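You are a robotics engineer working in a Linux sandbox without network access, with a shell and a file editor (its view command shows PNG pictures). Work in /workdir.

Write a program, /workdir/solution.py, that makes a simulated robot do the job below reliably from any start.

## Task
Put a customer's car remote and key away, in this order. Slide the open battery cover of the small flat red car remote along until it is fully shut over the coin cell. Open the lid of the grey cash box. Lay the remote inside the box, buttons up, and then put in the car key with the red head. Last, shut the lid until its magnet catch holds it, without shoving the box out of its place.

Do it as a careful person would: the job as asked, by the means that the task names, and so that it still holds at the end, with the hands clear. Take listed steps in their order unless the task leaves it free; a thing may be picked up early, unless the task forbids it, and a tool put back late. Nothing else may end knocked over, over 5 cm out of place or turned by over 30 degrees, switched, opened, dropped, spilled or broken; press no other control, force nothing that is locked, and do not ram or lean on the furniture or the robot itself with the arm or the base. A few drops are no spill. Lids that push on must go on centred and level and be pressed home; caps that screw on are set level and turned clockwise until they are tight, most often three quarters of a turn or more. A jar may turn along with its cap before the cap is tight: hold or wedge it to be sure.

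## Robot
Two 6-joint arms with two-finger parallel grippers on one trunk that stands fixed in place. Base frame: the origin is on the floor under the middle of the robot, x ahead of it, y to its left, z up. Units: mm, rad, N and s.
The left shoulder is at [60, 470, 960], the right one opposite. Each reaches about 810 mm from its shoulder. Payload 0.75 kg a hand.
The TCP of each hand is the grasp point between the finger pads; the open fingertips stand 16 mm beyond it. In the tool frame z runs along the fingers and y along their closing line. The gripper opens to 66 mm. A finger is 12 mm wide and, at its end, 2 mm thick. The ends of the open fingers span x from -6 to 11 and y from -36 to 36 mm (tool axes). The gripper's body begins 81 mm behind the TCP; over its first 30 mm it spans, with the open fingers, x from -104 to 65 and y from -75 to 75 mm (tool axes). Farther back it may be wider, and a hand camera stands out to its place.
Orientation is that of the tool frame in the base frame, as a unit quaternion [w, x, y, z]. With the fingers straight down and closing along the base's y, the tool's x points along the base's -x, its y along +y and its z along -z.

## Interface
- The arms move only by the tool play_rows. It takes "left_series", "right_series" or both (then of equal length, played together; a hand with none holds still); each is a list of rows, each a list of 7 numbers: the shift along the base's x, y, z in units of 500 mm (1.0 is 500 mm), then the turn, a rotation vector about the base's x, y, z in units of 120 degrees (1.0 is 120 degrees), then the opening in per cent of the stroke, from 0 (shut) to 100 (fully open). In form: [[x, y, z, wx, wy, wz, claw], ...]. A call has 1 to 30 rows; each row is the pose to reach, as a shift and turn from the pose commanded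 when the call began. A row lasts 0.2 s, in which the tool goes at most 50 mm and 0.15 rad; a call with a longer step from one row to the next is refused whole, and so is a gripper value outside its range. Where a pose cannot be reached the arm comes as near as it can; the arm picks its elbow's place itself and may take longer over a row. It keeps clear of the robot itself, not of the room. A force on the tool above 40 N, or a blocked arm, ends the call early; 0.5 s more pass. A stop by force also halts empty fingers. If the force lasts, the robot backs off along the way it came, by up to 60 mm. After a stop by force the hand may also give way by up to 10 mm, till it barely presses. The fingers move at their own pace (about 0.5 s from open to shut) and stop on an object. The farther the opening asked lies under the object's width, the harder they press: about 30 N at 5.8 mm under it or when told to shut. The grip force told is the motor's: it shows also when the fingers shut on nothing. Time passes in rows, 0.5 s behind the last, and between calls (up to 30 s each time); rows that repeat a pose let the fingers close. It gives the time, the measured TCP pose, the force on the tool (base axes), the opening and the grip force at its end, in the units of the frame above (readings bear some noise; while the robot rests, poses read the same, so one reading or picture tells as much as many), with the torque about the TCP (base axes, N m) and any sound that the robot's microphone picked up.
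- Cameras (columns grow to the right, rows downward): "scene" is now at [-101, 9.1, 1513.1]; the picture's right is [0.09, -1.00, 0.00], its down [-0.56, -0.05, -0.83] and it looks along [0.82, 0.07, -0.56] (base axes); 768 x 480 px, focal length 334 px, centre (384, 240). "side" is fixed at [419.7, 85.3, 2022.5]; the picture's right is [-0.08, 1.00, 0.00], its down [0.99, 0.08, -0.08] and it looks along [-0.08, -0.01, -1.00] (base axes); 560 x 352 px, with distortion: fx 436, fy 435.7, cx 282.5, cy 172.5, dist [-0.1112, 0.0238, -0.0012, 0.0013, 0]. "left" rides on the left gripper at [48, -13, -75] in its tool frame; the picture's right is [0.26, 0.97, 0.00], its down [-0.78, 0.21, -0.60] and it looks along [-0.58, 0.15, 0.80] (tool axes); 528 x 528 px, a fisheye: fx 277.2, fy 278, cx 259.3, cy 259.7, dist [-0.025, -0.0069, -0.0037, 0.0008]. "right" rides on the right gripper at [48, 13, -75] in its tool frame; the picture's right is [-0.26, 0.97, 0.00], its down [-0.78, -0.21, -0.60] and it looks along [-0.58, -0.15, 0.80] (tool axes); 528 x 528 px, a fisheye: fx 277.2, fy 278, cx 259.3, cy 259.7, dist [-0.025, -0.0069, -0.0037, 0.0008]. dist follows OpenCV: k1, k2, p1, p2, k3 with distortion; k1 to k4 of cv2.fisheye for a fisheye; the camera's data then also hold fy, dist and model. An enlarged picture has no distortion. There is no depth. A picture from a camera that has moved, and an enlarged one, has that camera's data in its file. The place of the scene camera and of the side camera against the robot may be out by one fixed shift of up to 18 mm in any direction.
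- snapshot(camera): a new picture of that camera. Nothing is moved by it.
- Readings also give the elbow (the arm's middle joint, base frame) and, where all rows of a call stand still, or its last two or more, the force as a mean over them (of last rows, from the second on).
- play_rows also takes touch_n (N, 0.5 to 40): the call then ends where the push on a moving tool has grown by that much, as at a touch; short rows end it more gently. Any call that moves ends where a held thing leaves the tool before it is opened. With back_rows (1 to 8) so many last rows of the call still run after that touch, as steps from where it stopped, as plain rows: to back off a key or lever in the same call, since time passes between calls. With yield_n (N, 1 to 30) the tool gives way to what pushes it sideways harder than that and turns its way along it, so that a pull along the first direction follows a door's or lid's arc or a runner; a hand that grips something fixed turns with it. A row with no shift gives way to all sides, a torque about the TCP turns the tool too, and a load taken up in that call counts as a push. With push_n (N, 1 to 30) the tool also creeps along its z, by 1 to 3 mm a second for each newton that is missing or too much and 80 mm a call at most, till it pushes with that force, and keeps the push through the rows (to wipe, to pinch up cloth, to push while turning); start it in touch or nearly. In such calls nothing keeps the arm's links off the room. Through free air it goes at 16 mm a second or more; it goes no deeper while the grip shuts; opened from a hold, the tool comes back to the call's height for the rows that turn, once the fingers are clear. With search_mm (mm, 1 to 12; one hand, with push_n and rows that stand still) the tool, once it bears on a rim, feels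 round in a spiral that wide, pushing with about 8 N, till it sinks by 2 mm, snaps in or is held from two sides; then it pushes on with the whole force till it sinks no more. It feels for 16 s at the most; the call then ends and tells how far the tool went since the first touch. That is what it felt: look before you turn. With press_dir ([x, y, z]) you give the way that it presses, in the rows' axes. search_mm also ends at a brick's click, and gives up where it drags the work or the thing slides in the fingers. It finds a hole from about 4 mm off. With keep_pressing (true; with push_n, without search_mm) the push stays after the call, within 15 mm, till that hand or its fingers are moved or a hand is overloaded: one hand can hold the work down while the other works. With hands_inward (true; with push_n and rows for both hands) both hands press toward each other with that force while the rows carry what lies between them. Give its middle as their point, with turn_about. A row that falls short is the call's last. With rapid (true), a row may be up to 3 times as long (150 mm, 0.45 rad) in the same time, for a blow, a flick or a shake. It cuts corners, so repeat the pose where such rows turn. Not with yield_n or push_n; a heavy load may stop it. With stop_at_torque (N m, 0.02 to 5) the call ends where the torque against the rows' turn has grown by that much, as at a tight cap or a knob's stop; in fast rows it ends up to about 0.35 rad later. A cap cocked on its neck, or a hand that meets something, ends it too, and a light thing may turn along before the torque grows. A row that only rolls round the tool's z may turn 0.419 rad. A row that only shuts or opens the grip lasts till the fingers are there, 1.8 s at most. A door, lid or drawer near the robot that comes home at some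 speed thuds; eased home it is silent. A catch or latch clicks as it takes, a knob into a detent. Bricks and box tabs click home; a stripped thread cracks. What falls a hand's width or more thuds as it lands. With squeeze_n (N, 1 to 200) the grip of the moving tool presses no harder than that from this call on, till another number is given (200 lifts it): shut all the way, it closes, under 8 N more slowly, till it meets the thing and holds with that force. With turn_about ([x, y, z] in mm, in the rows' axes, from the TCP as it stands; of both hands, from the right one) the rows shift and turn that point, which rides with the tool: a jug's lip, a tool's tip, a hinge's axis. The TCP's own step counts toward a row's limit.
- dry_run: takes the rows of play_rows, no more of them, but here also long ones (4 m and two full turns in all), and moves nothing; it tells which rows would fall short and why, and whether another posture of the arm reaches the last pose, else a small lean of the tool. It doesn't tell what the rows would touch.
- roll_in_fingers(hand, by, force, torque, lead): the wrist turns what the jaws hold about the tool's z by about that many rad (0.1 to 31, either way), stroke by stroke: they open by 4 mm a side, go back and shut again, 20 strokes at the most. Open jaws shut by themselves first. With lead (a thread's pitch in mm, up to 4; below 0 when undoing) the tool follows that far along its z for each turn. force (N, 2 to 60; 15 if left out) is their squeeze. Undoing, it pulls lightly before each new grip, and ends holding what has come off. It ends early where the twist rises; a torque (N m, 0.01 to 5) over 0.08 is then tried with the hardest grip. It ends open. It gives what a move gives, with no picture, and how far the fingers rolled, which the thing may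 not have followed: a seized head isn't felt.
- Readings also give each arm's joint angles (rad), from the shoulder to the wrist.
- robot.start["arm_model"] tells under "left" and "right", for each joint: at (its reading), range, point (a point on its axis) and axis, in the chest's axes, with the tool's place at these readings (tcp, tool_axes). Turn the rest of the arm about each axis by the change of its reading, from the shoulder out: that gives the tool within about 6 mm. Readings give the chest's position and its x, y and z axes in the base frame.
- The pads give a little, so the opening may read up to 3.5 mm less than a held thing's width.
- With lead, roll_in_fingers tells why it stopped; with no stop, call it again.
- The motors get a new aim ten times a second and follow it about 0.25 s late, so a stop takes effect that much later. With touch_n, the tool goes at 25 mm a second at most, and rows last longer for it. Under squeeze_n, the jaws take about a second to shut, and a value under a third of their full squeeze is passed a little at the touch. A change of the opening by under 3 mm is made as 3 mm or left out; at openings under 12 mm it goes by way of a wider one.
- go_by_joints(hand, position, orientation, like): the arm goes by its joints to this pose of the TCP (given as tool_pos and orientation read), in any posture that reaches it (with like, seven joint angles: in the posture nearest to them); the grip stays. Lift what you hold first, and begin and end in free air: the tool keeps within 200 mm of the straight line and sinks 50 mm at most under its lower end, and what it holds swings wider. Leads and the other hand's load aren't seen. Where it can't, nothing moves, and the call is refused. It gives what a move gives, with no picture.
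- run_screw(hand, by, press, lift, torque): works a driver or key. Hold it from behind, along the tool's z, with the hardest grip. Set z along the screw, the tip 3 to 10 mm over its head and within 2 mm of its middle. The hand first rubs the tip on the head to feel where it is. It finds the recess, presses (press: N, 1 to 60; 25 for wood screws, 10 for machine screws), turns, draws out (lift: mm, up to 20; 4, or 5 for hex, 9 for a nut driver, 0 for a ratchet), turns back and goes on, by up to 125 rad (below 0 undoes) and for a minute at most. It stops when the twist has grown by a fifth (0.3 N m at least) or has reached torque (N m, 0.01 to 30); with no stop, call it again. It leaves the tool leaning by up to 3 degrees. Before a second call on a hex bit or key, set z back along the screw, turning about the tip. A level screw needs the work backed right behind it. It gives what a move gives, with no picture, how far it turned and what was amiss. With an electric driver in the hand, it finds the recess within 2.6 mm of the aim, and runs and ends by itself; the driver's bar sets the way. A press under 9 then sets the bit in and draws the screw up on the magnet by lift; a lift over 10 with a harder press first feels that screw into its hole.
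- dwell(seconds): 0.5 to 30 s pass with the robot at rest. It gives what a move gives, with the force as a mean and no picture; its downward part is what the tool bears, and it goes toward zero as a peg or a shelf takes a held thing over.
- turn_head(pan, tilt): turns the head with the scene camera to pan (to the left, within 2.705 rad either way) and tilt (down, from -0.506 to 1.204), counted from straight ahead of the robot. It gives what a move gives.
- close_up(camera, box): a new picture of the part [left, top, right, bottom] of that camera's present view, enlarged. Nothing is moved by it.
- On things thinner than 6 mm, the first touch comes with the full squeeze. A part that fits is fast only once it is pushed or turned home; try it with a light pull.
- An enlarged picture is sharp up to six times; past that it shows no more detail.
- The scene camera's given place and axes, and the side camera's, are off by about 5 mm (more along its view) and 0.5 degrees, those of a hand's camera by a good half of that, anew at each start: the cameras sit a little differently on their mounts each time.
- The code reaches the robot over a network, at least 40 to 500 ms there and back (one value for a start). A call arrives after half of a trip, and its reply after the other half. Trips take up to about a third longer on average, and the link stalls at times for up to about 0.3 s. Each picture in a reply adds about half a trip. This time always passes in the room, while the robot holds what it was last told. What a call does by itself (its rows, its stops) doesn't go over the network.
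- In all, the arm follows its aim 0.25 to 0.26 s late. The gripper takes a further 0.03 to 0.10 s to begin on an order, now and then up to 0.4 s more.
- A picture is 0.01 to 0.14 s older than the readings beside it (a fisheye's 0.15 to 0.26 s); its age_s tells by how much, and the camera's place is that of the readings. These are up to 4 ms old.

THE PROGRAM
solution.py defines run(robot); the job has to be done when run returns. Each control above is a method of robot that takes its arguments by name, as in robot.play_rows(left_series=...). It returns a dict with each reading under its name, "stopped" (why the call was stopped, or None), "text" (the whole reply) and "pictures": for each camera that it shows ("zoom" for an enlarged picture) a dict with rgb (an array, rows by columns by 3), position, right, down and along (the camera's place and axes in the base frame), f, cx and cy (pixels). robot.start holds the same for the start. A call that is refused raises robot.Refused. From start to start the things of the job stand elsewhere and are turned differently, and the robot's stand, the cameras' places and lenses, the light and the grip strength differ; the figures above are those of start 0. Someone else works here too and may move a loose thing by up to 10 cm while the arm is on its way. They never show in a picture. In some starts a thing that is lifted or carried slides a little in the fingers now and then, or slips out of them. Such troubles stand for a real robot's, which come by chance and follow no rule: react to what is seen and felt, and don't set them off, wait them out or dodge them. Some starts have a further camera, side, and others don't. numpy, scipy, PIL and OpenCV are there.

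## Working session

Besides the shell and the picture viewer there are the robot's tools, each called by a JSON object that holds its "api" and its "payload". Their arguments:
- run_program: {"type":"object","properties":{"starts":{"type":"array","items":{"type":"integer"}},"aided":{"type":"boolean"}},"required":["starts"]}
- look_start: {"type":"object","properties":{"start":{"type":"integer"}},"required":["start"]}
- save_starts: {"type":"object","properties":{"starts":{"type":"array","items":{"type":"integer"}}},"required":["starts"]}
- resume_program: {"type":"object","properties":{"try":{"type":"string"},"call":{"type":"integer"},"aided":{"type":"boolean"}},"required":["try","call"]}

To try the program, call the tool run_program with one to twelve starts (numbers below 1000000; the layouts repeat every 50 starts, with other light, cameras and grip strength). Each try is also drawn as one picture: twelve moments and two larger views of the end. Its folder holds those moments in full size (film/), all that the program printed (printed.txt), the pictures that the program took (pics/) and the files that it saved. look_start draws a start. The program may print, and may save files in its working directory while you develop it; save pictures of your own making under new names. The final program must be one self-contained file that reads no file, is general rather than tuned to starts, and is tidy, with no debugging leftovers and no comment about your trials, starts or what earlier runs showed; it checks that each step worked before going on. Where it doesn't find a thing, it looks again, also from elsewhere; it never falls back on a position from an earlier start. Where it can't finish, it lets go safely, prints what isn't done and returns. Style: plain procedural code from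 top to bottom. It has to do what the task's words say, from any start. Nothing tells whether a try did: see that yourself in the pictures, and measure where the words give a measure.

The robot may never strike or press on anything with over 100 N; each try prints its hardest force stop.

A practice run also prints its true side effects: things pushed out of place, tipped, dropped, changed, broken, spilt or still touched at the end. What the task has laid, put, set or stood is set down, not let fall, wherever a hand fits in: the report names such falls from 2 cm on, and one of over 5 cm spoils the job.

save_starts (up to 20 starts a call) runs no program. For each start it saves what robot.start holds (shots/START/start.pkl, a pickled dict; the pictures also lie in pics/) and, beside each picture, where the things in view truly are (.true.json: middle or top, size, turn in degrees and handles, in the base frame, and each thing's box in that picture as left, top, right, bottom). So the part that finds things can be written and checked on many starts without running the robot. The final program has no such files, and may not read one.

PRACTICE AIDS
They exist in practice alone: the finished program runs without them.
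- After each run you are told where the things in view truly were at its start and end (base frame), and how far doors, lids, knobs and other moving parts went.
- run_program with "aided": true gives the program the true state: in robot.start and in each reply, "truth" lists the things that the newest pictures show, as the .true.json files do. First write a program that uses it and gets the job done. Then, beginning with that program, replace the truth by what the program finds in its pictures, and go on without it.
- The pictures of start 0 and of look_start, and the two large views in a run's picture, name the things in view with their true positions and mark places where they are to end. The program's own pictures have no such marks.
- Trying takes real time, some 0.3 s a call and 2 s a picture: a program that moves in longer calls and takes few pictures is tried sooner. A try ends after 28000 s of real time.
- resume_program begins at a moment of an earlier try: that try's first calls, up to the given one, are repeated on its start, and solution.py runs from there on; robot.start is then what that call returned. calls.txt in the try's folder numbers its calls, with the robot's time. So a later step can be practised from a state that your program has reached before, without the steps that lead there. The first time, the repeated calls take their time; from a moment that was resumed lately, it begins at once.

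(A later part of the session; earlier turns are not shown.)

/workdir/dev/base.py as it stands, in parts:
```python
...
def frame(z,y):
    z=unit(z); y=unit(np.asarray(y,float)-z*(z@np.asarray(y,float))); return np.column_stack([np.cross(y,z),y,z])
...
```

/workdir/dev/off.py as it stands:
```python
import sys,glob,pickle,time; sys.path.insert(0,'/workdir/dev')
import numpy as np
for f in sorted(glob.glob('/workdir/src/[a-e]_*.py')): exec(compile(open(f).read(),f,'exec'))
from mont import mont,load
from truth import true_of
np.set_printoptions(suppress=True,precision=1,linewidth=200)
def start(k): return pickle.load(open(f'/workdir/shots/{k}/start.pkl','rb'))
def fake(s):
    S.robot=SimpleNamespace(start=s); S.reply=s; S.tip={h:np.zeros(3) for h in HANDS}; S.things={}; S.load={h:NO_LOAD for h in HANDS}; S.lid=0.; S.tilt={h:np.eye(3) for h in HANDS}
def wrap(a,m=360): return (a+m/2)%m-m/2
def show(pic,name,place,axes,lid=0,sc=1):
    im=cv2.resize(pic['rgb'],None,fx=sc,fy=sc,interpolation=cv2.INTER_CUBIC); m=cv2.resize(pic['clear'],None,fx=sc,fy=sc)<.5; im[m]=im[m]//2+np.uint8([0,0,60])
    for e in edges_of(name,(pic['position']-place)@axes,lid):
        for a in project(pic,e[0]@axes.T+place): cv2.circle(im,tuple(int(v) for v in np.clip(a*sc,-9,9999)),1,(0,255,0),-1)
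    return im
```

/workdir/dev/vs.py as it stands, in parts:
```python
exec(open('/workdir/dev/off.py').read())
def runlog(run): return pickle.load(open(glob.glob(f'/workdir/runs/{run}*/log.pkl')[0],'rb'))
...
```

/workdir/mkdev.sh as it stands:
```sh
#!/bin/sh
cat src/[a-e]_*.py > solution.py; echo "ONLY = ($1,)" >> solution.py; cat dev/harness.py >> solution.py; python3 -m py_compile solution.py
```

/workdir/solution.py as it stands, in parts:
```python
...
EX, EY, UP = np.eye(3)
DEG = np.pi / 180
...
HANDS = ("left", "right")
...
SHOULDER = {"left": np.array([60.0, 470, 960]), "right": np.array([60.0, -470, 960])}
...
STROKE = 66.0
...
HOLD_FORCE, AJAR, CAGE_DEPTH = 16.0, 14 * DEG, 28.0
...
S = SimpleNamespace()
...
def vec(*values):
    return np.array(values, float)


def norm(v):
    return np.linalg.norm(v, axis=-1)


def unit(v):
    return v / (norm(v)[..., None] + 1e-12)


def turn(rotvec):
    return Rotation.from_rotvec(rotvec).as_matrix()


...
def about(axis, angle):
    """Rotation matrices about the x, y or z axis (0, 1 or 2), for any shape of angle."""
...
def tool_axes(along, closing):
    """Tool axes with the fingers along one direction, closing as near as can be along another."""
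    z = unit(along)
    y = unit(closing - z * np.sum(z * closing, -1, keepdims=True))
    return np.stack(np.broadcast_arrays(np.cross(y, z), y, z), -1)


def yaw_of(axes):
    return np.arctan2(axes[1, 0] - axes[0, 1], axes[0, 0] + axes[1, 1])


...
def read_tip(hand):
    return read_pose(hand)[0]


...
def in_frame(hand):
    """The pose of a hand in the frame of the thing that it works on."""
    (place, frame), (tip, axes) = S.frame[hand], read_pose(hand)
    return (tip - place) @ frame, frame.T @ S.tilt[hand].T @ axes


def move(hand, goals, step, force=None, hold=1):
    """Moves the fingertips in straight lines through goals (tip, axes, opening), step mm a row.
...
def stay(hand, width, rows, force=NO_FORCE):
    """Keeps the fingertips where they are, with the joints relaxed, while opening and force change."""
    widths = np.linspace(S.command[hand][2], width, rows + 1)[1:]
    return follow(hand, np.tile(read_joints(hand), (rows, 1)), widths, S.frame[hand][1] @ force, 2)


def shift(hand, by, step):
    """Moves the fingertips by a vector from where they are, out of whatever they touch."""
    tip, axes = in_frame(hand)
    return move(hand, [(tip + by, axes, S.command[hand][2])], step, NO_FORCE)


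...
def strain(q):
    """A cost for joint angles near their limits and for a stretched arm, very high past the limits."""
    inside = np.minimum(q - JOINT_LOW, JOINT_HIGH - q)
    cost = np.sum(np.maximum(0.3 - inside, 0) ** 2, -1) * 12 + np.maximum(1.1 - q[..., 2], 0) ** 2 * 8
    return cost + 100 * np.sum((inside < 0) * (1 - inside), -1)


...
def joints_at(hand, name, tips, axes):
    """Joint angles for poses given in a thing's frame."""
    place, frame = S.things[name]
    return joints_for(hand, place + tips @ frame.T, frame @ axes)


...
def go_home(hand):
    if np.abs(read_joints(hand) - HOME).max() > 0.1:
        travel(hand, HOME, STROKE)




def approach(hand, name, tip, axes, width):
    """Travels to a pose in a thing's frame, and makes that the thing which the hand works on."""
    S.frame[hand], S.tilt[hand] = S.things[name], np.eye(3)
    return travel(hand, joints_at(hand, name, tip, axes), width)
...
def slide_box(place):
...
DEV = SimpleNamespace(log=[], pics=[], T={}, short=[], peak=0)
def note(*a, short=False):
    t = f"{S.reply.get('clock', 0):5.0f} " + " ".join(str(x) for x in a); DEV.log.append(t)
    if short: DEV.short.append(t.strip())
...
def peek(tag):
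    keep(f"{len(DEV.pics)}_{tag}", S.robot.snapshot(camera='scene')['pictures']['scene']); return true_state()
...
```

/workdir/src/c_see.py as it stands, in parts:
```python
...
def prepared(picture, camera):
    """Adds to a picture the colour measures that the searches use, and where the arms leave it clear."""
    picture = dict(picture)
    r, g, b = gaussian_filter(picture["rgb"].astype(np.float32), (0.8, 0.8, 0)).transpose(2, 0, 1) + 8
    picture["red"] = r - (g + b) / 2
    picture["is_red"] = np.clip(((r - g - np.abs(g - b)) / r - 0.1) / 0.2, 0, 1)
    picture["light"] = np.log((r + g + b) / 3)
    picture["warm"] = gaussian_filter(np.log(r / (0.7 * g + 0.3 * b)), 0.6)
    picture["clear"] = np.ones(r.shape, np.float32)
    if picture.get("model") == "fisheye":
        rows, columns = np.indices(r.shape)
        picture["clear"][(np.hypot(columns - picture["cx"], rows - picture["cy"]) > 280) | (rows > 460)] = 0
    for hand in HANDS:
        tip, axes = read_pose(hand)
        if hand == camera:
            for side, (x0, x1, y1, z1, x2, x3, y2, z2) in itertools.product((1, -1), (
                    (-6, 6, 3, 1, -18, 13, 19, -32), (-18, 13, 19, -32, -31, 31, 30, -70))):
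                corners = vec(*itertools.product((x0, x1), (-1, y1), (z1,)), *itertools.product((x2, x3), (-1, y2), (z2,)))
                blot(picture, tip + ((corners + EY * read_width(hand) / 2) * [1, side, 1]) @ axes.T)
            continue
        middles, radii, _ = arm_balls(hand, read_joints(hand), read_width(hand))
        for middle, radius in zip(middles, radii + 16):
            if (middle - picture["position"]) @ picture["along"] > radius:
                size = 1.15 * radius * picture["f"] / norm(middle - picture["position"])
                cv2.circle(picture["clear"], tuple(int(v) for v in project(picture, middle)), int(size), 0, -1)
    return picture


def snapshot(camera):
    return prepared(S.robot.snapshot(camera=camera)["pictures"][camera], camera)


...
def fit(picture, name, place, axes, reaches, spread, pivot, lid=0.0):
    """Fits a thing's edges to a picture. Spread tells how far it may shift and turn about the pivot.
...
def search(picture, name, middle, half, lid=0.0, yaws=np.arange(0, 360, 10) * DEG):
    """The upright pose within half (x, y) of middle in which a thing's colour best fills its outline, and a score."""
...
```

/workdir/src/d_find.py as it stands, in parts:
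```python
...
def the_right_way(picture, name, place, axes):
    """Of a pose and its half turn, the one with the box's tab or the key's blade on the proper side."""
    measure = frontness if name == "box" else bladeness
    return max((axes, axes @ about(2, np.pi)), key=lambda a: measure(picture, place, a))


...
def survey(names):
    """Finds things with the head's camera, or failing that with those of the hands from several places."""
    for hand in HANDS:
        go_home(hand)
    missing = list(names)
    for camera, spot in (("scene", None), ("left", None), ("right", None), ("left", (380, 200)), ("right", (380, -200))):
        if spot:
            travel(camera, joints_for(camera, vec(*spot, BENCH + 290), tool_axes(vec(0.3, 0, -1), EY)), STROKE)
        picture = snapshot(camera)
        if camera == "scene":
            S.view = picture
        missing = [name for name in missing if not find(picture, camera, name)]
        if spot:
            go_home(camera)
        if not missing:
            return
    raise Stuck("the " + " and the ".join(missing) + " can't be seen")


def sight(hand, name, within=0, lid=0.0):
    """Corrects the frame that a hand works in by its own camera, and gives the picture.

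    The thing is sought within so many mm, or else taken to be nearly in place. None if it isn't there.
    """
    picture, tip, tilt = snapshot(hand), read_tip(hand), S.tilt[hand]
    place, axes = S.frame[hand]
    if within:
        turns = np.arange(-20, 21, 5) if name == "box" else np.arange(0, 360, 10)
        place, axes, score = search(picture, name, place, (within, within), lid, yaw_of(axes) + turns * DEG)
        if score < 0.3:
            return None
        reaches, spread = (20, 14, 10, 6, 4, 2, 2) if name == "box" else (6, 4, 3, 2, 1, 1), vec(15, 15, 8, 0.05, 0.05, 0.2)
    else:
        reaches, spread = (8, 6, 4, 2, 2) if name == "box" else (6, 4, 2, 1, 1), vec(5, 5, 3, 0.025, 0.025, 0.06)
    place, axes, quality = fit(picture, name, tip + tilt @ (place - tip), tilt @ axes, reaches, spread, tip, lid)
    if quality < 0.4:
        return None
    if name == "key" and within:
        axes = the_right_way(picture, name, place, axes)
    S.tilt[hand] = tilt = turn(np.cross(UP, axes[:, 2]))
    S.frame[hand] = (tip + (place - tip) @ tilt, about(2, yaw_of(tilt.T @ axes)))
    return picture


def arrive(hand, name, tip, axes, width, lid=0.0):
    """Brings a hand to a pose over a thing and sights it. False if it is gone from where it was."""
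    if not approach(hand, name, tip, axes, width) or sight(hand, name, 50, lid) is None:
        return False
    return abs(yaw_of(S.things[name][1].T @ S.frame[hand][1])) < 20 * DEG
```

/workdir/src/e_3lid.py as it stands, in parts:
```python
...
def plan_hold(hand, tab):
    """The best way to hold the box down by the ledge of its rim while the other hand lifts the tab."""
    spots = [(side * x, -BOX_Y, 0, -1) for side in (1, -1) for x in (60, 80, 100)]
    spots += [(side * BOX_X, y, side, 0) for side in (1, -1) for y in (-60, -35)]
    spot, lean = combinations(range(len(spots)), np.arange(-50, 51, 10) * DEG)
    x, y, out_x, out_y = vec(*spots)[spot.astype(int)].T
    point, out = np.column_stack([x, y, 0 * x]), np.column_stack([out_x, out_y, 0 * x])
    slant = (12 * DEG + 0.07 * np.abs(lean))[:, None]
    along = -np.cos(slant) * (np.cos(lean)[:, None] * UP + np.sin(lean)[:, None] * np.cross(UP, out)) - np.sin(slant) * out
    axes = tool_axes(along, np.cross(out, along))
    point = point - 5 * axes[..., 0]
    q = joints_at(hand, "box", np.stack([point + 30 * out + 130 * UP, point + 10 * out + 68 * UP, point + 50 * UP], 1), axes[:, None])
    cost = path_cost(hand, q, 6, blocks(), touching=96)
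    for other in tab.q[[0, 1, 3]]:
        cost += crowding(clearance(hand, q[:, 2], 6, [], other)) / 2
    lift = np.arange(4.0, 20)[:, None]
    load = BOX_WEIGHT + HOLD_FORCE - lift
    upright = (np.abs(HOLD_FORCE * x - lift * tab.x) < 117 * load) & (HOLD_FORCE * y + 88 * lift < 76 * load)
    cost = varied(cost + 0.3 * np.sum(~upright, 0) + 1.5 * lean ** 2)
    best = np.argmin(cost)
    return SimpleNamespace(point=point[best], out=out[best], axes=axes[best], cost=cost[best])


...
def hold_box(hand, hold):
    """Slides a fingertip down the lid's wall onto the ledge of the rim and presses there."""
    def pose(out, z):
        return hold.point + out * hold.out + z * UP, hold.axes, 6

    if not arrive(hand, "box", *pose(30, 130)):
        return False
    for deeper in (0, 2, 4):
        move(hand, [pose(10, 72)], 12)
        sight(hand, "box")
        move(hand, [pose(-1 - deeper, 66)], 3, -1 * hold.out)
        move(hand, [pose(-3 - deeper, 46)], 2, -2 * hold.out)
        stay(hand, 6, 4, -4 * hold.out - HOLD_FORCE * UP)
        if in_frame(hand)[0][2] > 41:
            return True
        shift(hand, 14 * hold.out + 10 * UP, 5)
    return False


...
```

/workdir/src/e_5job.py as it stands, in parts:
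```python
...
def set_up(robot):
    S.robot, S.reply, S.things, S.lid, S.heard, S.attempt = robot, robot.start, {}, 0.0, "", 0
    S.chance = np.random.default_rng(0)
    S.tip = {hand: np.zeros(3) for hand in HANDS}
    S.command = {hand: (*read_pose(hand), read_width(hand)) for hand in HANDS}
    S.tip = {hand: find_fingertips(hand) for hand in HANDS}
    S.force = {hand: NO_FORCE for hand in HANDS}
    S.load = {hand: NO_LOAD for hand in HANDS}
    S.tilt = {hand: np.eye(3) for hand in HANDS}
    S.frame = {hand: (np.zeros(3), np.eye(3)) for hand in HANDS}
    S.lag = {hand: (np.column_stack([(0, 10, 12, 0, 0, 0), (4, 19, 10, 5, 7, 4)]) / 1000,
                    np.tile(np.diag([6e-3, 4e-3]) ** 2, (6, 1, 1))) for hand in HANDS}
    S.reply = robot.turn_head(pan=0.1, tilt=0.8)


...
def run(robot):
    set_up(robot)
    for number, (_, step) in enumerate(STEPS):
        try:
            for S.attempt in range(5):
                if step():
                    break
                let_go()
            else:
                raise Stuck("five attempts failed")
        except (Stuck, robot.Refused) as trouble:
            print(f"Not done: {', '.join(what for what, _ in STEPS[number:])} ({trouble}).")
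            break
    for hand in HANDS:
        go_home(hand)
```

```bash
cd /workdir; python3 - <<'E'
p='src/d_find.py'; s=open(p).read()
a=s.index('def sight(')
s=s[:a]+'''def sight(hand, name, within=0, lid=0.0):
    """Corrects the frame that a hand works in by its own camera, and gives the picture.

    The thing is sought within so many mm, or else taken to be nearly in place. None if it isn't there.
    """
    picture, tip, tilt = snapshot(hand), read_tip(hand), S.tilt[hand]
    place, axes = S.frame[hand]
    starts, spread = [vec(0, 0, 0)], vec(12, 12, 7, 0.05, 0.05, 0.07) if within else vec(5, 5, 3, 0.025, 0.025, 0.04)
    if name != "box":
        reaches = (6, 4, 3, 2, 1, 1)
    elif within:
        reaches, starts = (14, 10, 7, 5, 3, 2, 2), starts + list(0.4 * within * about(2, np.arange(6) * np.pi / 3)[..., 0])
    else:
        reaches = (8, 6, 4, 2, 2)
    if within > 35 or within and name != "box":
        turns = np.arange(-20, 21, 5) if name == "box" else np.arange(0, 360, 10)
        place, axes, score = search(picture, name, place, (within, within), lid, yaw_of(axes) + turns * DEG)
        if score < 0.3:
            return None
    place, axes = tip + tilt @ (place - tip), tilt @ axes
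    place, axes, quality = max((fit(picture, name, place + start, axes, reaches, spread, tip, lid) for start in starts),
                               key=lambda found: found[2] - 0.002 * norm(found[0] - place))
    if quality < 0.4:
        return None
    if name == "key" and within:
        axes = the_right_way(picture, name, place, axes)
    S.tilt[hand] = tilt = turn(np.cross(UP, axes[:, 2]))
    S.frame[hand] = (tip + (place - tip) @ tilt, about(2, yaw_of(tilt.T @ axes)))
    return picture


def arrive(hand, name, tip, axes, width, lid=0.0):
    """Brings a hand to a pose near a thing and sights it. False if it is gone from where it was."""
    if not approach(hand, name, tip, axes, width) or sight(hand, name, 30 if name == "box" else 50, lid) is None:
        return False
    return abs(yaw_of(S.things[name][1].T @ S.frame[hand][1])) < 20 * DEG


def align_head_camera():
    """Each hand looks down at the box, which shows how far the head's camera is out against the arms."""
    survey(("box",))
    place, axes = S.things["box"]
    shifts = []
    for hand in HANDS:
        onward = unit((place - SHOULDER[hand]) * (1, 1, 0))
        back = max(50, norm((place - SHOULDER[hand])[:2]) - 530)
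        pose = tool_axes(0.55 * onward - UP, np.cross(UP, onward))
        approach(hand, "box", (200 * UP - back * onward) @ axes, axes.T @ pose, STROKE)
        if sight(hand, "box", 50) is not None:
            shifts.append((S.frame[hand][0] - place) * (1, 1, 0))
        go_home(hand)
    if shifts:
        S.head_shift = np.mean(shifts, 0)
        S.box_place = place + S.head_shift
'''
s=s.replace('''        picture = snapshot(camera)
        if camera''','''        picture = snapshot(camera)
        if camera''')
open(p,'w').write(s)
p='src/c_see.py'; s=open(p).read()
s=s.replace('''    picture = dict(picture)
    r, g''','''    picture = dict(picture, position=picture["position"] + (camera == "scene") * S.head_shift)
    r, g''')
open(p,'w').write(s)
p='src/e_5job.py'; s=open(p).read()
s=s.replace('''    S.chance =''','''    S.head_shift = np.zeros(3)
    S.chance =''')
s=s.replace('''        try:
            for S.attempt''','''        try:
            if number == 0:
                align_head_camera()
            for S.attempt''')
open(p,'w').write(s)
p='dev/off.py'; s=open(p).read()
s=s.replace("S.things={};","S.things={}; S.head_shift=np.zeros(3);")
open(p,'w').write(s)
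p='src/e_3lid.py'; s=open(p).read()
s=s.replace("point + 30 * out + 130 * UP","point + 135 * UP").replace('*pose(30, 130))','*pose(0, 135))')
s=s.replace('''        move(hand, [pose(10, 72)], 12)
''','''        move(hand, [pose(12, 95), pose(10, 72)] if not deeper else [pose(10, 72)], 12)
''')
open(p,'w').write(s)
E
cat > dev/x1.py <<'E'

def trial(hand, x, y, lean, mode):
    survey(("box",)); p0 = vec(*DEV.T['cash box lid']['centre'])
    out = vec(np.sign(x), 0, 0) if abs(x) > 120 else vec(0, -1, 0)
    best = None
    for l in (lean * DEG, -lean * DEG):
        slant = (mode.get('slant', 12) * DEG + 0.07 * abs(l))
        along = -np.cos(slant) * (np.cos(l) * UP + np.sin(l) * np.cross(UP, out)) - np.sin(slant) * out
        axes = tool_axes(along, np.cross(out, along)); point = vec(x, y, 0) - 5 * axes[:, 0]
        c = strain(joints_at(hand, 'box', point + 100 * UP, axes))
        if best is None or c < best[0]: best = c, point, axes
    c, point, axes = best; w = mode.get('w', 6)
    def pose(o, z): return point + o * out + z * UP, axes, w
    if c > 20 or not arrive(hand, "box", *pose(0, 135)): note('skip', c, short=True); return
    move(hand, [pose(12, 95), pose(10, 72)], 12); sight(hand, "box")
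    move(hand, [pose(-1, 68)], 3, -1 * out)
    move(hand, [pose(-4, 47)], 2, -2 * out); a = in_frame(hand)[0]
    f = mode['f']
    move(hand, [(a - mode['d'] * out, axes, w)], mode['d'] / 5, -f * out - HOLD_FORCE * UP); b = in_frame(hand)[0]
    peek('held'); p1 = vec(*DEV.T['cash box lid']['centre'])
    note(hand[0], x, lean, mode, f"z{a[2]:.0f}", (b - a).round().astype(int), 'creep', round(norm(p1 - p0)), short=True)
    stay(hand, w, 3); shift(hand, 20 * out + 25 * UP, 8); shift(hand, 50 * UP, 20)
    survey(("box",))
    if norm(S.things["box"][0] - S.box_place) > 14: slide_box(S.box_place); note('back', (S.things["box"][0] - S.box_place)[:2], short=True)
def x1():
    for mode in (dict(f=5, d=3), dict(f=8, d=3, w=0), dict(f=8, d=3, slant=9)):
        for t in TRIALS: trial(*t, mode)
    return True
TRIALS = [('left', -60, -84, 20), ('right', 125, -50, 10), ('left', -90, -84, 40), ('left', -125, -50, 0)]
STEPS = [('x', x1)]
E
sh mkdev.sh 1; cat dev/x1.py >> solution.py
```

```text
(no output)
```

{"api": "run_program", "payload": {"starts": [9], "aided": true}}

```text
start 9: the program ran to its end; ended at 423 s after 237 calls; force stops 0; side effects: none; picture: runs/028_start9/film.png
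truly, at the start (base frame, mm): red car remote battery cover middle [335.0, -114.0, 894.0], slid to 24.0 (shut 0.0, open 24.0); cash box lid middle [518.0, 30.0, 956.0], turned to -0.0 degrees (shut 0.0, open 105.0); red car remote middle [334.0, -114.0, 886.0], turned 73.0 degrees; car key middle [479.0, 245.0, 883.0], turned -80.0 degrees; blister pack middle [450.0, 469.0, 884.0], turned -87.0 degrees; blister pack middle [451.0, 559.0, 884.0], turned -91.0 degrees; blister pack middle [451.0, 379.0, 884.0], turned -88.0 degrees; access card middle [497.0, -422.0, 883.0], turned -91.0 degrees; access card middle [497.0, -318.0, 883.0], turned -91.0 degrees; card tray middle [530.0, -370.0, 886.0], turned -90.0 degrees; access card middle [563.0, -422.0, 883.0], turned -89.0 degrees; battery pack middle [520.0, -670.0, 906.0], turned -82.0 degrees; access card middle [563.0, -318.0, 883.0], turned -90.0 degrees; red car remote lock button middle [354.0, -130.0, 896.0], slid to -0.0 (shut 0.0, open 2.0); red car remote unlock button middle [360.0, -112.0, 896.0], slid to -0.0 (shut 0.0, open 2.0)
truly, at the end (base frame, mm): red car remote battery cover middle [335.0, -114.0, 894.0], slid to 24.0 (shut 0.0, open 24.0); cash box lid middle [507.0, 30.0, 956.0], turned to -0.0 degrees (shut 0.0, open 105.0); red car remote middle [334.0, -114.0, 886.0], turned 73.0 degrees; car key middle [479.0, 245.0, 883.0], turned -80.0 degrees; blister pack middle [450.0, 469.0, 884.0], turned -87.0 degrees; blister pack middle [451.0, 379.0, 884.0], turned -88.0 degrees; blister pack middle [451.0, 559.0, 884.0], turned -91.0 degrees; access card middle [497.0, -422.0, 883.0], turned -91.0 degrees; access card middle [497.0, -318.0, 883.0], turned -91.0 degrees; card tray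 middle [530.0, -370.0, 886.0], turned -90.0 degrees; access card middle [563.0, -422.0, 883.0], turned -89.0 degrees; battery pack middle [520.0, -670.0, 906.0], turned -82.0 degrees; access card middle [563.0, -318.0, 883.0], turned -90.0 degrees; red car remote lock button middle [354.0, -130.0, 896.0], slid to -0.0 (shut 0.0, open 2.0)
truly, parts that move: red car remote battery cover slides from 0 (shut) to 24 (open) mm: 24 at the start, 24 to 24 on the way, 24 at the end; cash box lid turns from 0 (shut) to 105 (open) degrees: -0 at the start, -0 to -0 on the way, -0 at the end; red car remote lock button slides from 0 (shut) to 2 (open) mm: -0 at the start, -0 to -0 on the way, -0 at the end; red car remote unlock button slides from 0 (shut) to 2 (open) mm: -0 at the start, -0 to -0 on the way, -0 at the end; label printer print button slides from 0 (shut) to 2 (open) mm: -0 at the start, -0 to -0 on the way, -0 at the end; electronics bench cards drawer slides from 0 (shut) to 330 (open) mm: 0 at the start, 0 to 0 on the way, 0 at the end; heat sealer arm turns from 0 (shut) to 28 (open) degrees: -0 at the start, -0 to -0 on the way, -0 at the end; label printer lid turns from 0 (shut) to 100 (open) degrees: -0 at the start, -0 to -0 on the way, -0 at the end
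37 l -60 20 {'f': 5, 'd': 3} z54 [-16   0 -42] creep 7; 67 r 125 10 {'f': 5, 'd': 3} z48 [ -2  -9 -36] creep 6; 98 l -90 40 {'f': 5, 'd': 3} z70 [ -7  -8 -15] creep 0; 132 l -125 0 {'f': 5, 'd': 3} z68 [  3  -9 -14] creep 4; 164 l -60 20 {'f': 8, 'd': 3, 'w': 0} z82 [-8  3  0] creep 5; 195 drag box l c1 True; 200 back [-13.7   8. ]; 215 r 125 10 {'f': 8, 'd': 3, 'w': 0} z49 [-5 -1  0] creep 8; 241 drag box l c1 True; 245 back [-5.7  4.5]; 263 l -90 40 {'f': 8, 'd': 3, 'w': 0} z40 [-24  -4 -30] creep 4; 293 l -125 0 {'f': 8, 'd': 3, 'w': 0} z48 [10 -8 -1] creep 9; 324 l -60 20 {'f': 8, 'd': 3, 'slant': 9} z55 [-22  -1 -25] creep 1; 354 r 125 10 {'f': 8, 'd': 3, 'slant': 9} z48 [-10 -12 -31] creep 13; 383 l -90 40 {'f': 8, 'd': 3, 'slant': 9} z44 [-29 -12 -36] creep 2; 413 l -125 0 {'f': 8, 'd': 3, 'slant': 9} z49 [ 9 -8 -1] creep 9
```

```bash
cd /workdir; ls; wc -l src/*.py dev/*.py; cat src/a_head.py src/b_arm.py
```

```text
__pycache__
dev
mk.sh
mkdev.sh
pics
runs
shots
solution.py
src
start0
tab.py
v
   123 src/a_head.py
   270 src/b_arm.py
   316 src/c_see.py
   106 src/d_find.py
   204 src/e_1move.py
    48 src/e_2cover.py
   197 src/e_3lid.py
    35 src/e_4stow.py
    57 src/e_5job.py
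    65 dev/base.py
    22 dev/e1.py
    29 dev/e10.py
    23 dev/e11.py
    17 dev/e12.py
    17 dev/e13.py
    22 dev/e14.py
    37 dev/e15.py
    30 dev/e16.py
     8 dev/e17.py
    23 dev/e2.py
    19 dev/e3.py
    34 dev/e4.py
    12 dev/e5.py
    26 dev/e6.py
    22 dev/e7.py
    30 dev/e8.py
    47 dev/e9.py
    22 dev/exp.py
    61 dev/fit.py
    43 dev/hand.py
    70 dev/harness.py
    13 dev/kin.py
     4 dev/lib.py
    16 dev/mont.py
    67 dev/mot.py
    15 dev/off.py
    20 dev/rect.py
    72 dev/see.py
    21 dev/t1.py
    11 dev/t10.py
    38 dev/t11.py
    22 dev/t12.py
    21 dev/t2.py
    47 dev/t3.py
    35 dev/t4.py
    10 dev/t5.py
    14 dev/t6.py
    21 dev/t7.py
    17 dev/t8.py
    14 dev/t9.py
     9 dev/truth.py
    18 dev/vs.py
    30 dev/x1.py
  2570 total
"""Shut the remote's battery cover, lay remote and key in the cash box, shut the box.

Units are mm, rad and N. The pose of a hand is that of the point midway between its
fingertips. The pose of a thing is the middle of its underside and its axes.
"""
import itertools
from types import SimpleNamespace

import cv2
import numpy as np
from scipy.ndimage import gaussian_filter, gaussian_filter1d, map_coordinates
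from scipy.optimize import least_squares
from scipy.spatial.transform import Rotation

EX, EY, UP = np.eye(3)
DEG = np.pi / 180
NO_FORCE, NO_LOAD = np.zeros(3), np.zeros((0, 4))
HANDS = ("left", "right")
OTHER = {"left": "right", "right": "left"}

# The arms. Joint angles are: swing, upper arm from upright, elbow, forearm roll, wrist, tool roll.
SHOULDER = {"left": np.array([60.0, 470, 960]), "right": np.array([60.0, -470, 960])}
UPPER_ARM, FOREARM, WRIST_TO_TCP = 305.9, 300.0, 200.0
JOINT_LOW = np.array([-2.9, -1.2, 0.3, -2.9, 0.25, -2.97])
JOINT_HIGH = np.array([2.9, 1.39, 2.75, 2.9, 2.12, 2.97])
STIFFNESS = np.array([150.0, 150, 270, 40, 40, 20]) * 1000
HOME = np.array([0.0, -0.14, 1.39, 0.0, 1.89, 0.0])
STROKE = 66.0

# A finger and the rest of the hand as balls (x, y, z, radius) in tool axes, from the fingertip.
FINGER_BALLS = np.array([
    (3.5, 1, -1.5, 1.5), (-3.5, 1, -1.5, 1.5), (4, 4, -15, 4.5), (-6, 4, -15, 4.5), (4, 8, -30, 8), (-8, 8, -30, 8),
    (10, 11, -50, 11), (-11, 11, -50, 11), (16, 13, -70, 12), (-16, 13, -70, 12), (11, 13, -88, 12), (-11, 13, -88, 12)])
HAND_BALLS = np.array(
    [(x, y, -109, 14) for x in (-12, 10) for y in (-62, -37, -12, 12, 37, 62)]
    + [(x, y, z, r) for x, z, r in ((54, -100, 13), (33, -104, 7), (-82, -150, 15), (-103, -139, 15)) for y in (-12, 12)]
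    + [(-52, 0, -148, 16), (-3, 0, -145, 32), (-3, 0, -185, 32), (0, 0, -216, 35)], float)
FOREARM_BALLS = np.array([(50, 40), (100, 40), (150, 28), (200, 28), (250, 30), (300, 40)], float)

# The bench and the things. The box's y points to its hinge, the remote's to its coin cell,
# the key's x along its blade from the middle of its head.
BENCH, BENCH_FRONT = 880.0, 275.0
BOX_X, BOX_Y, RIM, LID_TOP, FLOOR = 125.0, 84.0, 53.5, 80.0, 4.0
HINGE = np.array([0.0, 86.5, 54.0])
LID_STOP = 105 * DEG
BOX_WEIGHT = 15.0
TAB_X, TAB_Z = 35.0, 56.0
HEIGHT = {"remote": 13.0, "key": 7.0}
WIDTH = {"remote": 40.0, "key": 26.0}
BLOCK = {"remote": ((0, -5, 9), (20, 45, 9)), "key": ((20, 0, 3.5), (39, 13, 3.5))}

# How the lid is worked: the press on the rim, the angle at which the hands take over from each other,
# and how far the fingers reach in past its side edge.
HOLD_FORCE, AJAR, CAGE_DEPTH = 16.0, 14 * DEG, 28.0

# The height at which things are carried, and what a detour has to save in the costs of the plans.
CARRY, DETOUR = 78.0, 6.0

S = SimpleNamespace()


class Stuck(Exception):
    """A step that can't be finished."""


# ---------------------------------------------------------------- geometry

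def vec(*values):
    return np.array(values, float)


def norm(v):
    return np.linalg.norm(v, axis=-1)


def unit(v):
    return v / (norm(v)[..., None] + 1e-12)


def turn(rotvec):
    return Rotation.from_rotvec(rotvec).as_matrix()


def rotvec_of(axes):
    return Rotation.from_matrix(axes).as_rotvec()


def about(axis, angle):
    """Rotation matrices about the x, y or z axis (0, 1 or 2), for any shape of angle."""
    i, j = (axis + 1) % 3, (axis + 2) % 3
    m = np.zeros(np.shape(angle) + (3, 3))
    m[..., axis, axis] = 1
    m[..., i, i] = m[..., j, j] = np.cos(angle)
    m[..., j, i] = np.sin(angle)
    m[..., i, j] = -np.sin(angle)
    return m


def apply(axes, v):
    return (axes @ np.asarray(v, float)[..., None])[..., 0]


def tool_axes(along, closing):
    """Tool axes with the fingers along one direction, closing as near as can be along another."""
    z = unit(along)
    y = unit(closing - z * np.sum(z * closing, -1, keepdims=True))
    return np.stack(np.broadcast_arrays(np.cross(y, z), y, z), -1)


def yaw_of(axes):
    return np.arctan2(axes[1, 0] - axes[0, 1], axes[0, 0] + axes[1, 1])


def on_lid(points, angle):
    """Where points of the shut lid lie in the box's frame with the lid opened by angle."""
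    return HINGE + apply(about(0, -np.asarray(angle)), np.asarray(points, float) - HINGE)


def combinations(*choices):
    """One array for each of the choices, which together run through all combinations."""
    return np.array(list(itertools.product(*choices)), float).T


# ---------------------------------------------------------------- moving the arms

def joints_for(hand, tip, axes):
    """Joint angles for fingertip poses; where one is out of reach the elbow comes out straight."""
    wrist = tip - apply(axes, S.tip[hand] + WRIST_TO_TCP * UP) - SHOULDER[hand]
    swing = np.arctan2(wrist[..., 1], wrist[..., 0])
    lean = np.arctan2(norm(wrist[..., :2]), wrist[..., 2])
    d = np.clip(norm(wrist), 10, UPPER_ARM + FOREARM - 0.05)
    upper = lean - np.arccos((UPPER_ARM ** 2 + d * d - FOREARM ** 2) / (2 * UPPER_ARM * d))
    lower = lean + np.arccos((FOREARM ** 2 + d * d - UPPER_ARM ** 2) / (2 * FOREARM * d))
    m = about(1, -lower) @ about(2, -swing) @ axes
    return np.stack([swing, upper, lower - upper, np.arctan2(m[..., 1, 2], m[..., 0, 2]),
                     np.arccos(np.clip(m[..., 2, 2], -1, 1)), np.arctan2(m[..., 2, 1], -m[..., 2, 0])], -1)


def links(hand, q):
    """Elbow, wrist and tool axes at these joint angles."""
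    base = about(2, q[..., 0])
    lower = base @ about(1, q[..., 1] + q[..., 2])
    elbow = SHOULDER[hand] + UPPER_ARM * (base @ about(1, q[..., 1]))[..., 2]
    return elbow, elbow + FOREARM * lower[..., 2], lower @ about(2, q[..., 3]) @ about(1, q[..., 4]) @ about(2, q[..., 5])


def pose_at(hand, q):
    _, wrist, axes = links(hand, q)
    return wrist + apply(axes, S.tip[hand] + WRIST_TO_TCP * UP), axes


def read_pose(hand):
    w, x, y, z = S.reply[hand + "_orientation"]
    axes = Rotation.from_quat([x, y, z, w]).as_matrix()
    return vec(*S.reply[hand + "_tool_pos"]) + axes @ S.tip[hand], axes


def read_tip(hand):
    return read_pose(hand)[0]


def read_joints(hand):
    return joints_for(hand, *read_pose(hand))


def read_width(hand):
    return S.reply[hand + "_width"]


def between(start, goals, step, turn_step):
    """Poses (tip, axes, opening) through the goals, no farther apart than the steps."""
    poses = []
    for goal in goals:
        (p, axes, width), (p2, axes2, width2) = start, goal
        w = rotvec_of(axes2 @ axes.T)
        n = int(max(norm(p2 - p) / step, norm(w) / turn_step)) + 1
        poses += [(p + (p2 - p) * k, turn(w * k) @ axes, width + (width2 - width) * k) for k in np.arange(1, n + 1) / n]
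        start = goal
    return poses


def play(hand, joints, widths, hold):
    """Commands these joint angles and openings, one a row. False if the robot stopped early."""
    tips, axes = pose_at(hand, joints)
    poses = between(S.command[hand], zip(tips - axes @ S.tip[hand], axes, widths), 48, 0.145)
    poses += poses[-1:] * hold
    while poses:
        p0, axes0, _ = S.command[hand]
        count = 1
        while count < min(30, len(poses)) and norm(rotvec_of(poses[count][1] @ axes0.T)) < 2:
            count += 1
        part, poses = poses[:count], poses[count:]
        rows = [np.r_[(p - p0) / 500, rotvec_of(a @ axes0.T) / (120 * DEG), np.clip(100 * w / STROKE, 0, 100)].tolist()
                for p, a, w in part]
        S.reply = S.robot.play_rows(**{hand + "_series": rows})
        S.heard += " " + str(S.reply.get("heard"))
        S.command[hand] = part[-1]
        if S.reply["stopped"] and "commanded pose" in S.reply["stopped"]:
            tip, axes = read_pose(hand)
            S.command[hand] = (tip - axes @ S.tip[hand], axes, part[-1][2])
            S.force[hand] = NO_FORCE
            return False
    return True


def give(hand, q, force):
    """How far the soft joints must be commanded past q for the fingertips to push with force."""
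    moved = pose_at(hand, q[..., None, :] + 1e-4 * np.eye(6))[0] - pose_at(hand, q)[0][..., None, :]
    return apply(moved / 1e-4, force) / STIFFNESS


def learn_lag(hand, before, command, direction, moving):
    """Updates each joint's sag and friction from where it came to rest (a Kalman step)."""
    lag, spread = S.lag[hand]
    now = read_joints(hand)
    travelled = np.abs(now - before)
    for j in range(6):
        spread[j] += np.diag([(0.01 * travelled[[1, 2, 4, j]].sum()) ** 2 + 1e-7, 1e-7])
        if moving[j] and direction[j] * (now[j] - before[j]) > 0.006:
            h = vec(1, -direction[j])
            gain = spread[j] @ h / (h @ spread[j] @ h + 2e-6)
            lag[j] += gain * np.clip(now[j] - command[j] - h @ lag[j], -0.015, 0.015)
            spread[j] -= np.outer(gain, h @ spread[j])


def follow(hand, joints, widths, force=None, hold=1):
    """Runs through joint angles, commanding past them for sag, friction and the force wanted.

    Without a force the move is taken to be through free air, and the lag is learnt from it.
    """
    lag = S.lag[hand][0]
    before = read_joints(hand)
    change = joints - np.vstack([before, before, before, joints])[:len(joints)]
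    direction = np.sign(change) * (np.abs(change) > 0.001)
    wanted = NO_FORCE if force is None else force
    share = np.minimum(np.arange(1, len(joints) + 1) / min(len(joints), 4), 1)[:, None]
    forces = S.force[hand] + (wanted - S.force[hand]) * share
    command = joints - lag[:, 0] + direction * lag[:, 1] + give(hand, joints, forces)
    command[:, 2] = np.maximum(command[:, 2], 0.12)
    S.force[hand] = wanted
    done = play(hand, command, widths, hold)
    if done and force is None:
        learn_lag(hand, before, command[-1], direction[-1], np.abs(change[-1]) > 0.006)
    return done


def in_frame(hand):
    """The pose of a hand in the frame of the thing that it works on."""
    (place, frame), (tip, axes) = S.frame[hand], read_pose(hand)
    return (tip - place) @ frame, frame.T @ S.tilt[hand].T @ axes


def move(hand, goals, step, force=None, hold=1):
    """Moves the fingertips in straight lines through goals (tip, axes, opening), step mm a row.

    Goals and force are given in the frame of the thing that the hand works on.
    """
    place, frame = S.frame[hand]
    start = (*read_pose(hand), S.command[hand][2])
    goals = [(place + frame @ tip, S.tilt[hand] @ frame @ axes, width) for tip, axes, width in goals]
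    tips, axes, widths = map(np.array, zip(*between(start, goals, step, 0.09)))
    return follow(hand, joints_for(hand, tips, axes), widths, None if force is None else frame @ force, hold)


def stay(hand, width, rows, force=NO_FORCE):
    """Keeps the fingertips where they are, with the joints relaxed, while opening and force change."""
    widths = np.linspace(S.command[hand][2], width, rows + 1)[1:]
    return follow(hand, np.tile(read_joints(hand), (rows, 1)), widths, S.frame[hand][1] @ force, 2)


def shift(hand, by, step):
    """Moves the fingertips by a vector from where they are, out of whatever they touch."""
    tip, axes = in_frame(hand)
    return move(hand, [(tip + by, axes, S.command[hand][2])], step, NO_FORCE)


# ---------------------------------------------------------------- keeping clear

def arm_balls(hand, q, width):
    """Middles and radii of the balls that make up an arm, and how far each lies behind the fingertips."""
    elbow, wrist, axes = links(hand, q)
    balls = np.vstack([FINGER_BALLS, FINGER_BALLS * [1, -1, 1, 1], HAND_BALLS, S.load[hand]])
    side = np.r_[np.repeat([0.5, -0.5], len(FINGER_BALLS)), np.zeros(len(balls) - 2 * len(FINGER_BALLS))]
    local = balls[:, :3] + np.asarray(width)[..., None, None] * side[:, None] * EY + S.tip[hand] + WRIST_TO_TCP * UP
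    middles = wrist[..., None, :] + local @ np.swapaxes(axes, -1, -2)
    forearm = wrist[..., None, :] + FOREARM_BALLS[:, :1] * unit(elbow - wrist)[..., None, :]
    return (np.concatenate([middles, forearm], -2), np.r_[balls[:, 3], FOREARM_BALLS[:, 1]],
            np.r_[np.abs(balls[:, 2]), np.full(len(FOREARM_BALLS), 216.0)])


def blocks(lid=None, without=()):
    """What stands on the bench as blocks (middle, axes, half size), with the lid at this angle."""
    lid = S.lid if lid is None else lid
    found = [(vec(1000, 0, BENCH), np.eye(3), vec(290, 2000, 110))]
    for name, (place, axes) in S.things.items():
        if name in without:
            continue
        if name != "box":
            found.append((place + axes @ BLOCK[name][0], axes, vec(*BLOCK[name][1])))
            continue
        for side in (1, -1):
            found.append((place + axes @ vec(side * (BOX_X - 4), 0, RIM / 2), axes, vec(4, BOX_Y, RIM / 2)))
            found.append((place + axes @ vec(0, side * (BOX_Y - 4), RIM / 2), axes, vec(BOX_X, 4, RIM / 2)))
        for middle, half in (((0, 0, 67), (BOX_X, BOX_Y, 13)), ((0, 0, 85), (54, 4, 5)), ((0, -87, 60), (TAB_X, 4, 4))):
            found.append((place + axes @ on_lid(middle, lid), axes @ about(0, -lid), vec(*half)))
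    return found


def gap_to(points, obstacles):
    gap = np.full(points.shape[:-1], np.inf)
    for middle, axes, half in obstacles:
        beyond = np.abs((points - middle) @ axes) - half
        gap = np.minimum(gap, norm(np.maximum(beyond, 0)) + np.minimum(beyond.max(-1), 0))
    return gap


def clearance(hand, q, width, obstacles, other=None, touching=0.0):
    """The least gap round the arm, as a share of the gap that each of its parts should keep.

    The last touching mm of the fingers are left out; other is the other arm's joint angles.
    """
    middles, radii, behind = arm_balls(hand, q, width)
    gap = gap_to(middles, obstacles) - radii
    if other is not None:
        theirs, their_radii, _ = arm_balls(OTHER[hand], other, STROKE / 2)
        apart = np.sum(middles ** 2, -1)[..., None] - 2 * middles @ theirs.T + np.sum(theirs ** 2, -1)
        gap = np.minimum(gap, (np.sqrt(np.maximum(apart, 0)) - their_radii).min(-1) - radii - 12)
    above = middles[..., 2] - radii - BENCH - np.where(behind > 80, 6, -3)
    return (np.minimum(gap, above) / (3 + 0.09 * behind))[..., behind > touching].min(-1)


def strain(q):
    """A cost for joint angles near their limits and for a stretched arm, very high past the limits."""
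    inside = np.minimum(q - JOINT_LOW, JOINT_HIGH - q)
    cost = np.sum(np.maximum(0.3 - inside, 0) ** 2, -1) * 12 + np.maximum(1.1 - q[..., 2], 0) ** 2 * 8
    return cost + 100 * np.sum((inside < 0) * (1 - inside), -1)


def crowding(clear):
    """A cost for a small clearance, very high where the arm may well touch."""
    return np.maximum(1.6 - clear, 0) ** 2 * 2 + 100 * (clear < 0.3)


def joints_at(hand, name, tips, axes):
    """Joint angles for poses given in a thing's frame."""
    place, frame = S.things[name]
    return joints_for(hand, place + tips @ frame.T, frame @ axes)


def path_cost(hand, q, width, obstacles, other=None, touching=0.0):
    """Cost of runs of joint angles; the last but one axis runs along each."""
    cost = strain(q).max(-1) + 100 * (np.abs(np.diff(q, axis=-2)).max((-1, -2)) > 1.2)
    worth = cost < cost.min() + 30
    width = np.broadcast_to(width, q.shape[:-1])
    cost[worth] += crowding(clearance(hand, q[worth], width[worth], obstacles, other, touching).min(-1))
    cost[~worth] += 100
    return cost


def varied(cost):
    """Costs with some chance added after a failed attempt, so that the next goes another way."""
    return cost + S.chance.random(np.shape(cost)) * min(S.attempt, 2)


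def travel(hand, goal, width):
    """Takes a hand through free air to these joint angles, bulging its way as far as is needed to keep clear."""
    start = read_joints(hand)
    swing, rise, draw, abrupt = combinations((0, -0.3, 0.3), (0, 0.1, 0.2, 0.35, 0.55, 0.8), (0, 0.3, 0.7), (2.5, 6))
    bulge = np.column_stack([swing, -rise - draw / 2, draw, 0 * draw, 0 * draw, 0 * draw])
    t = np.linspace(0, 1, 25)
    progress = np.clip(0.5 + (t - 0.5) * (1 + abrupt[:, None] / 20), 0, 1)
    ways = start + progress[..., None] * (goal - start) + np.minimum(abrupt[:, None] * np.minimum(t, 1 - t), 1)[..., None] * bulge[:, None]
    clear = clearance(hand, ways, width, blocks(), read_joints(OTHER[hand]))
    crowded = np.maximum(np.minimum(3, np.minimum(clear[:, :1] + 12 * t, clear[:, -1:] + 12 * (1 - t))) - clear, 0) ** 2
    inside = np.all((ways[..., :3] > JOINT_LOW[:3]) & (ways[..., :3] < JOINT_HIGH[:3]) | (bulge[:, None, :3] == 0), (1, 2))
    way = ways[np.argmin(crowded.max(1) + 2 * rise + np.abs(swing) + draw + 100 * ~inside)]
    rows = np.r_[0, np.cumsum(np.max(np.abs(np.diff(way, axis=0)) / vec(0.07, 0.07, 0.09, 0.13, 0.13, 0.14), 1) + 1e-6)]
    at = np.linspace(0, rows[-1], int(rows[-1] * (1.6 if len(S.load[hand]) else 1)) + 3)[1:]
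    joints = np.column_stack([np.interp(at, rows, q) for q in way.T])
    return follow(hand, joints, np.linspace(S.command[hand][2], width, len(joints)), hold=2)


def go_home(hand):
    if np.abs(read_joints(hand) - HOME).max() > 0.1:
        travel(hand, HOME, STROKE)




def approach(hand, name, tip, axes, width):
    """Travels to a pose in a thing's frame, and makes that the thing which the hand works on."""
    S.frame[hand], S.tilt[hand] = S.things[name], np.eye(3)
    return travel(hand, joints_at(hand, name, tip, axes), width)
```

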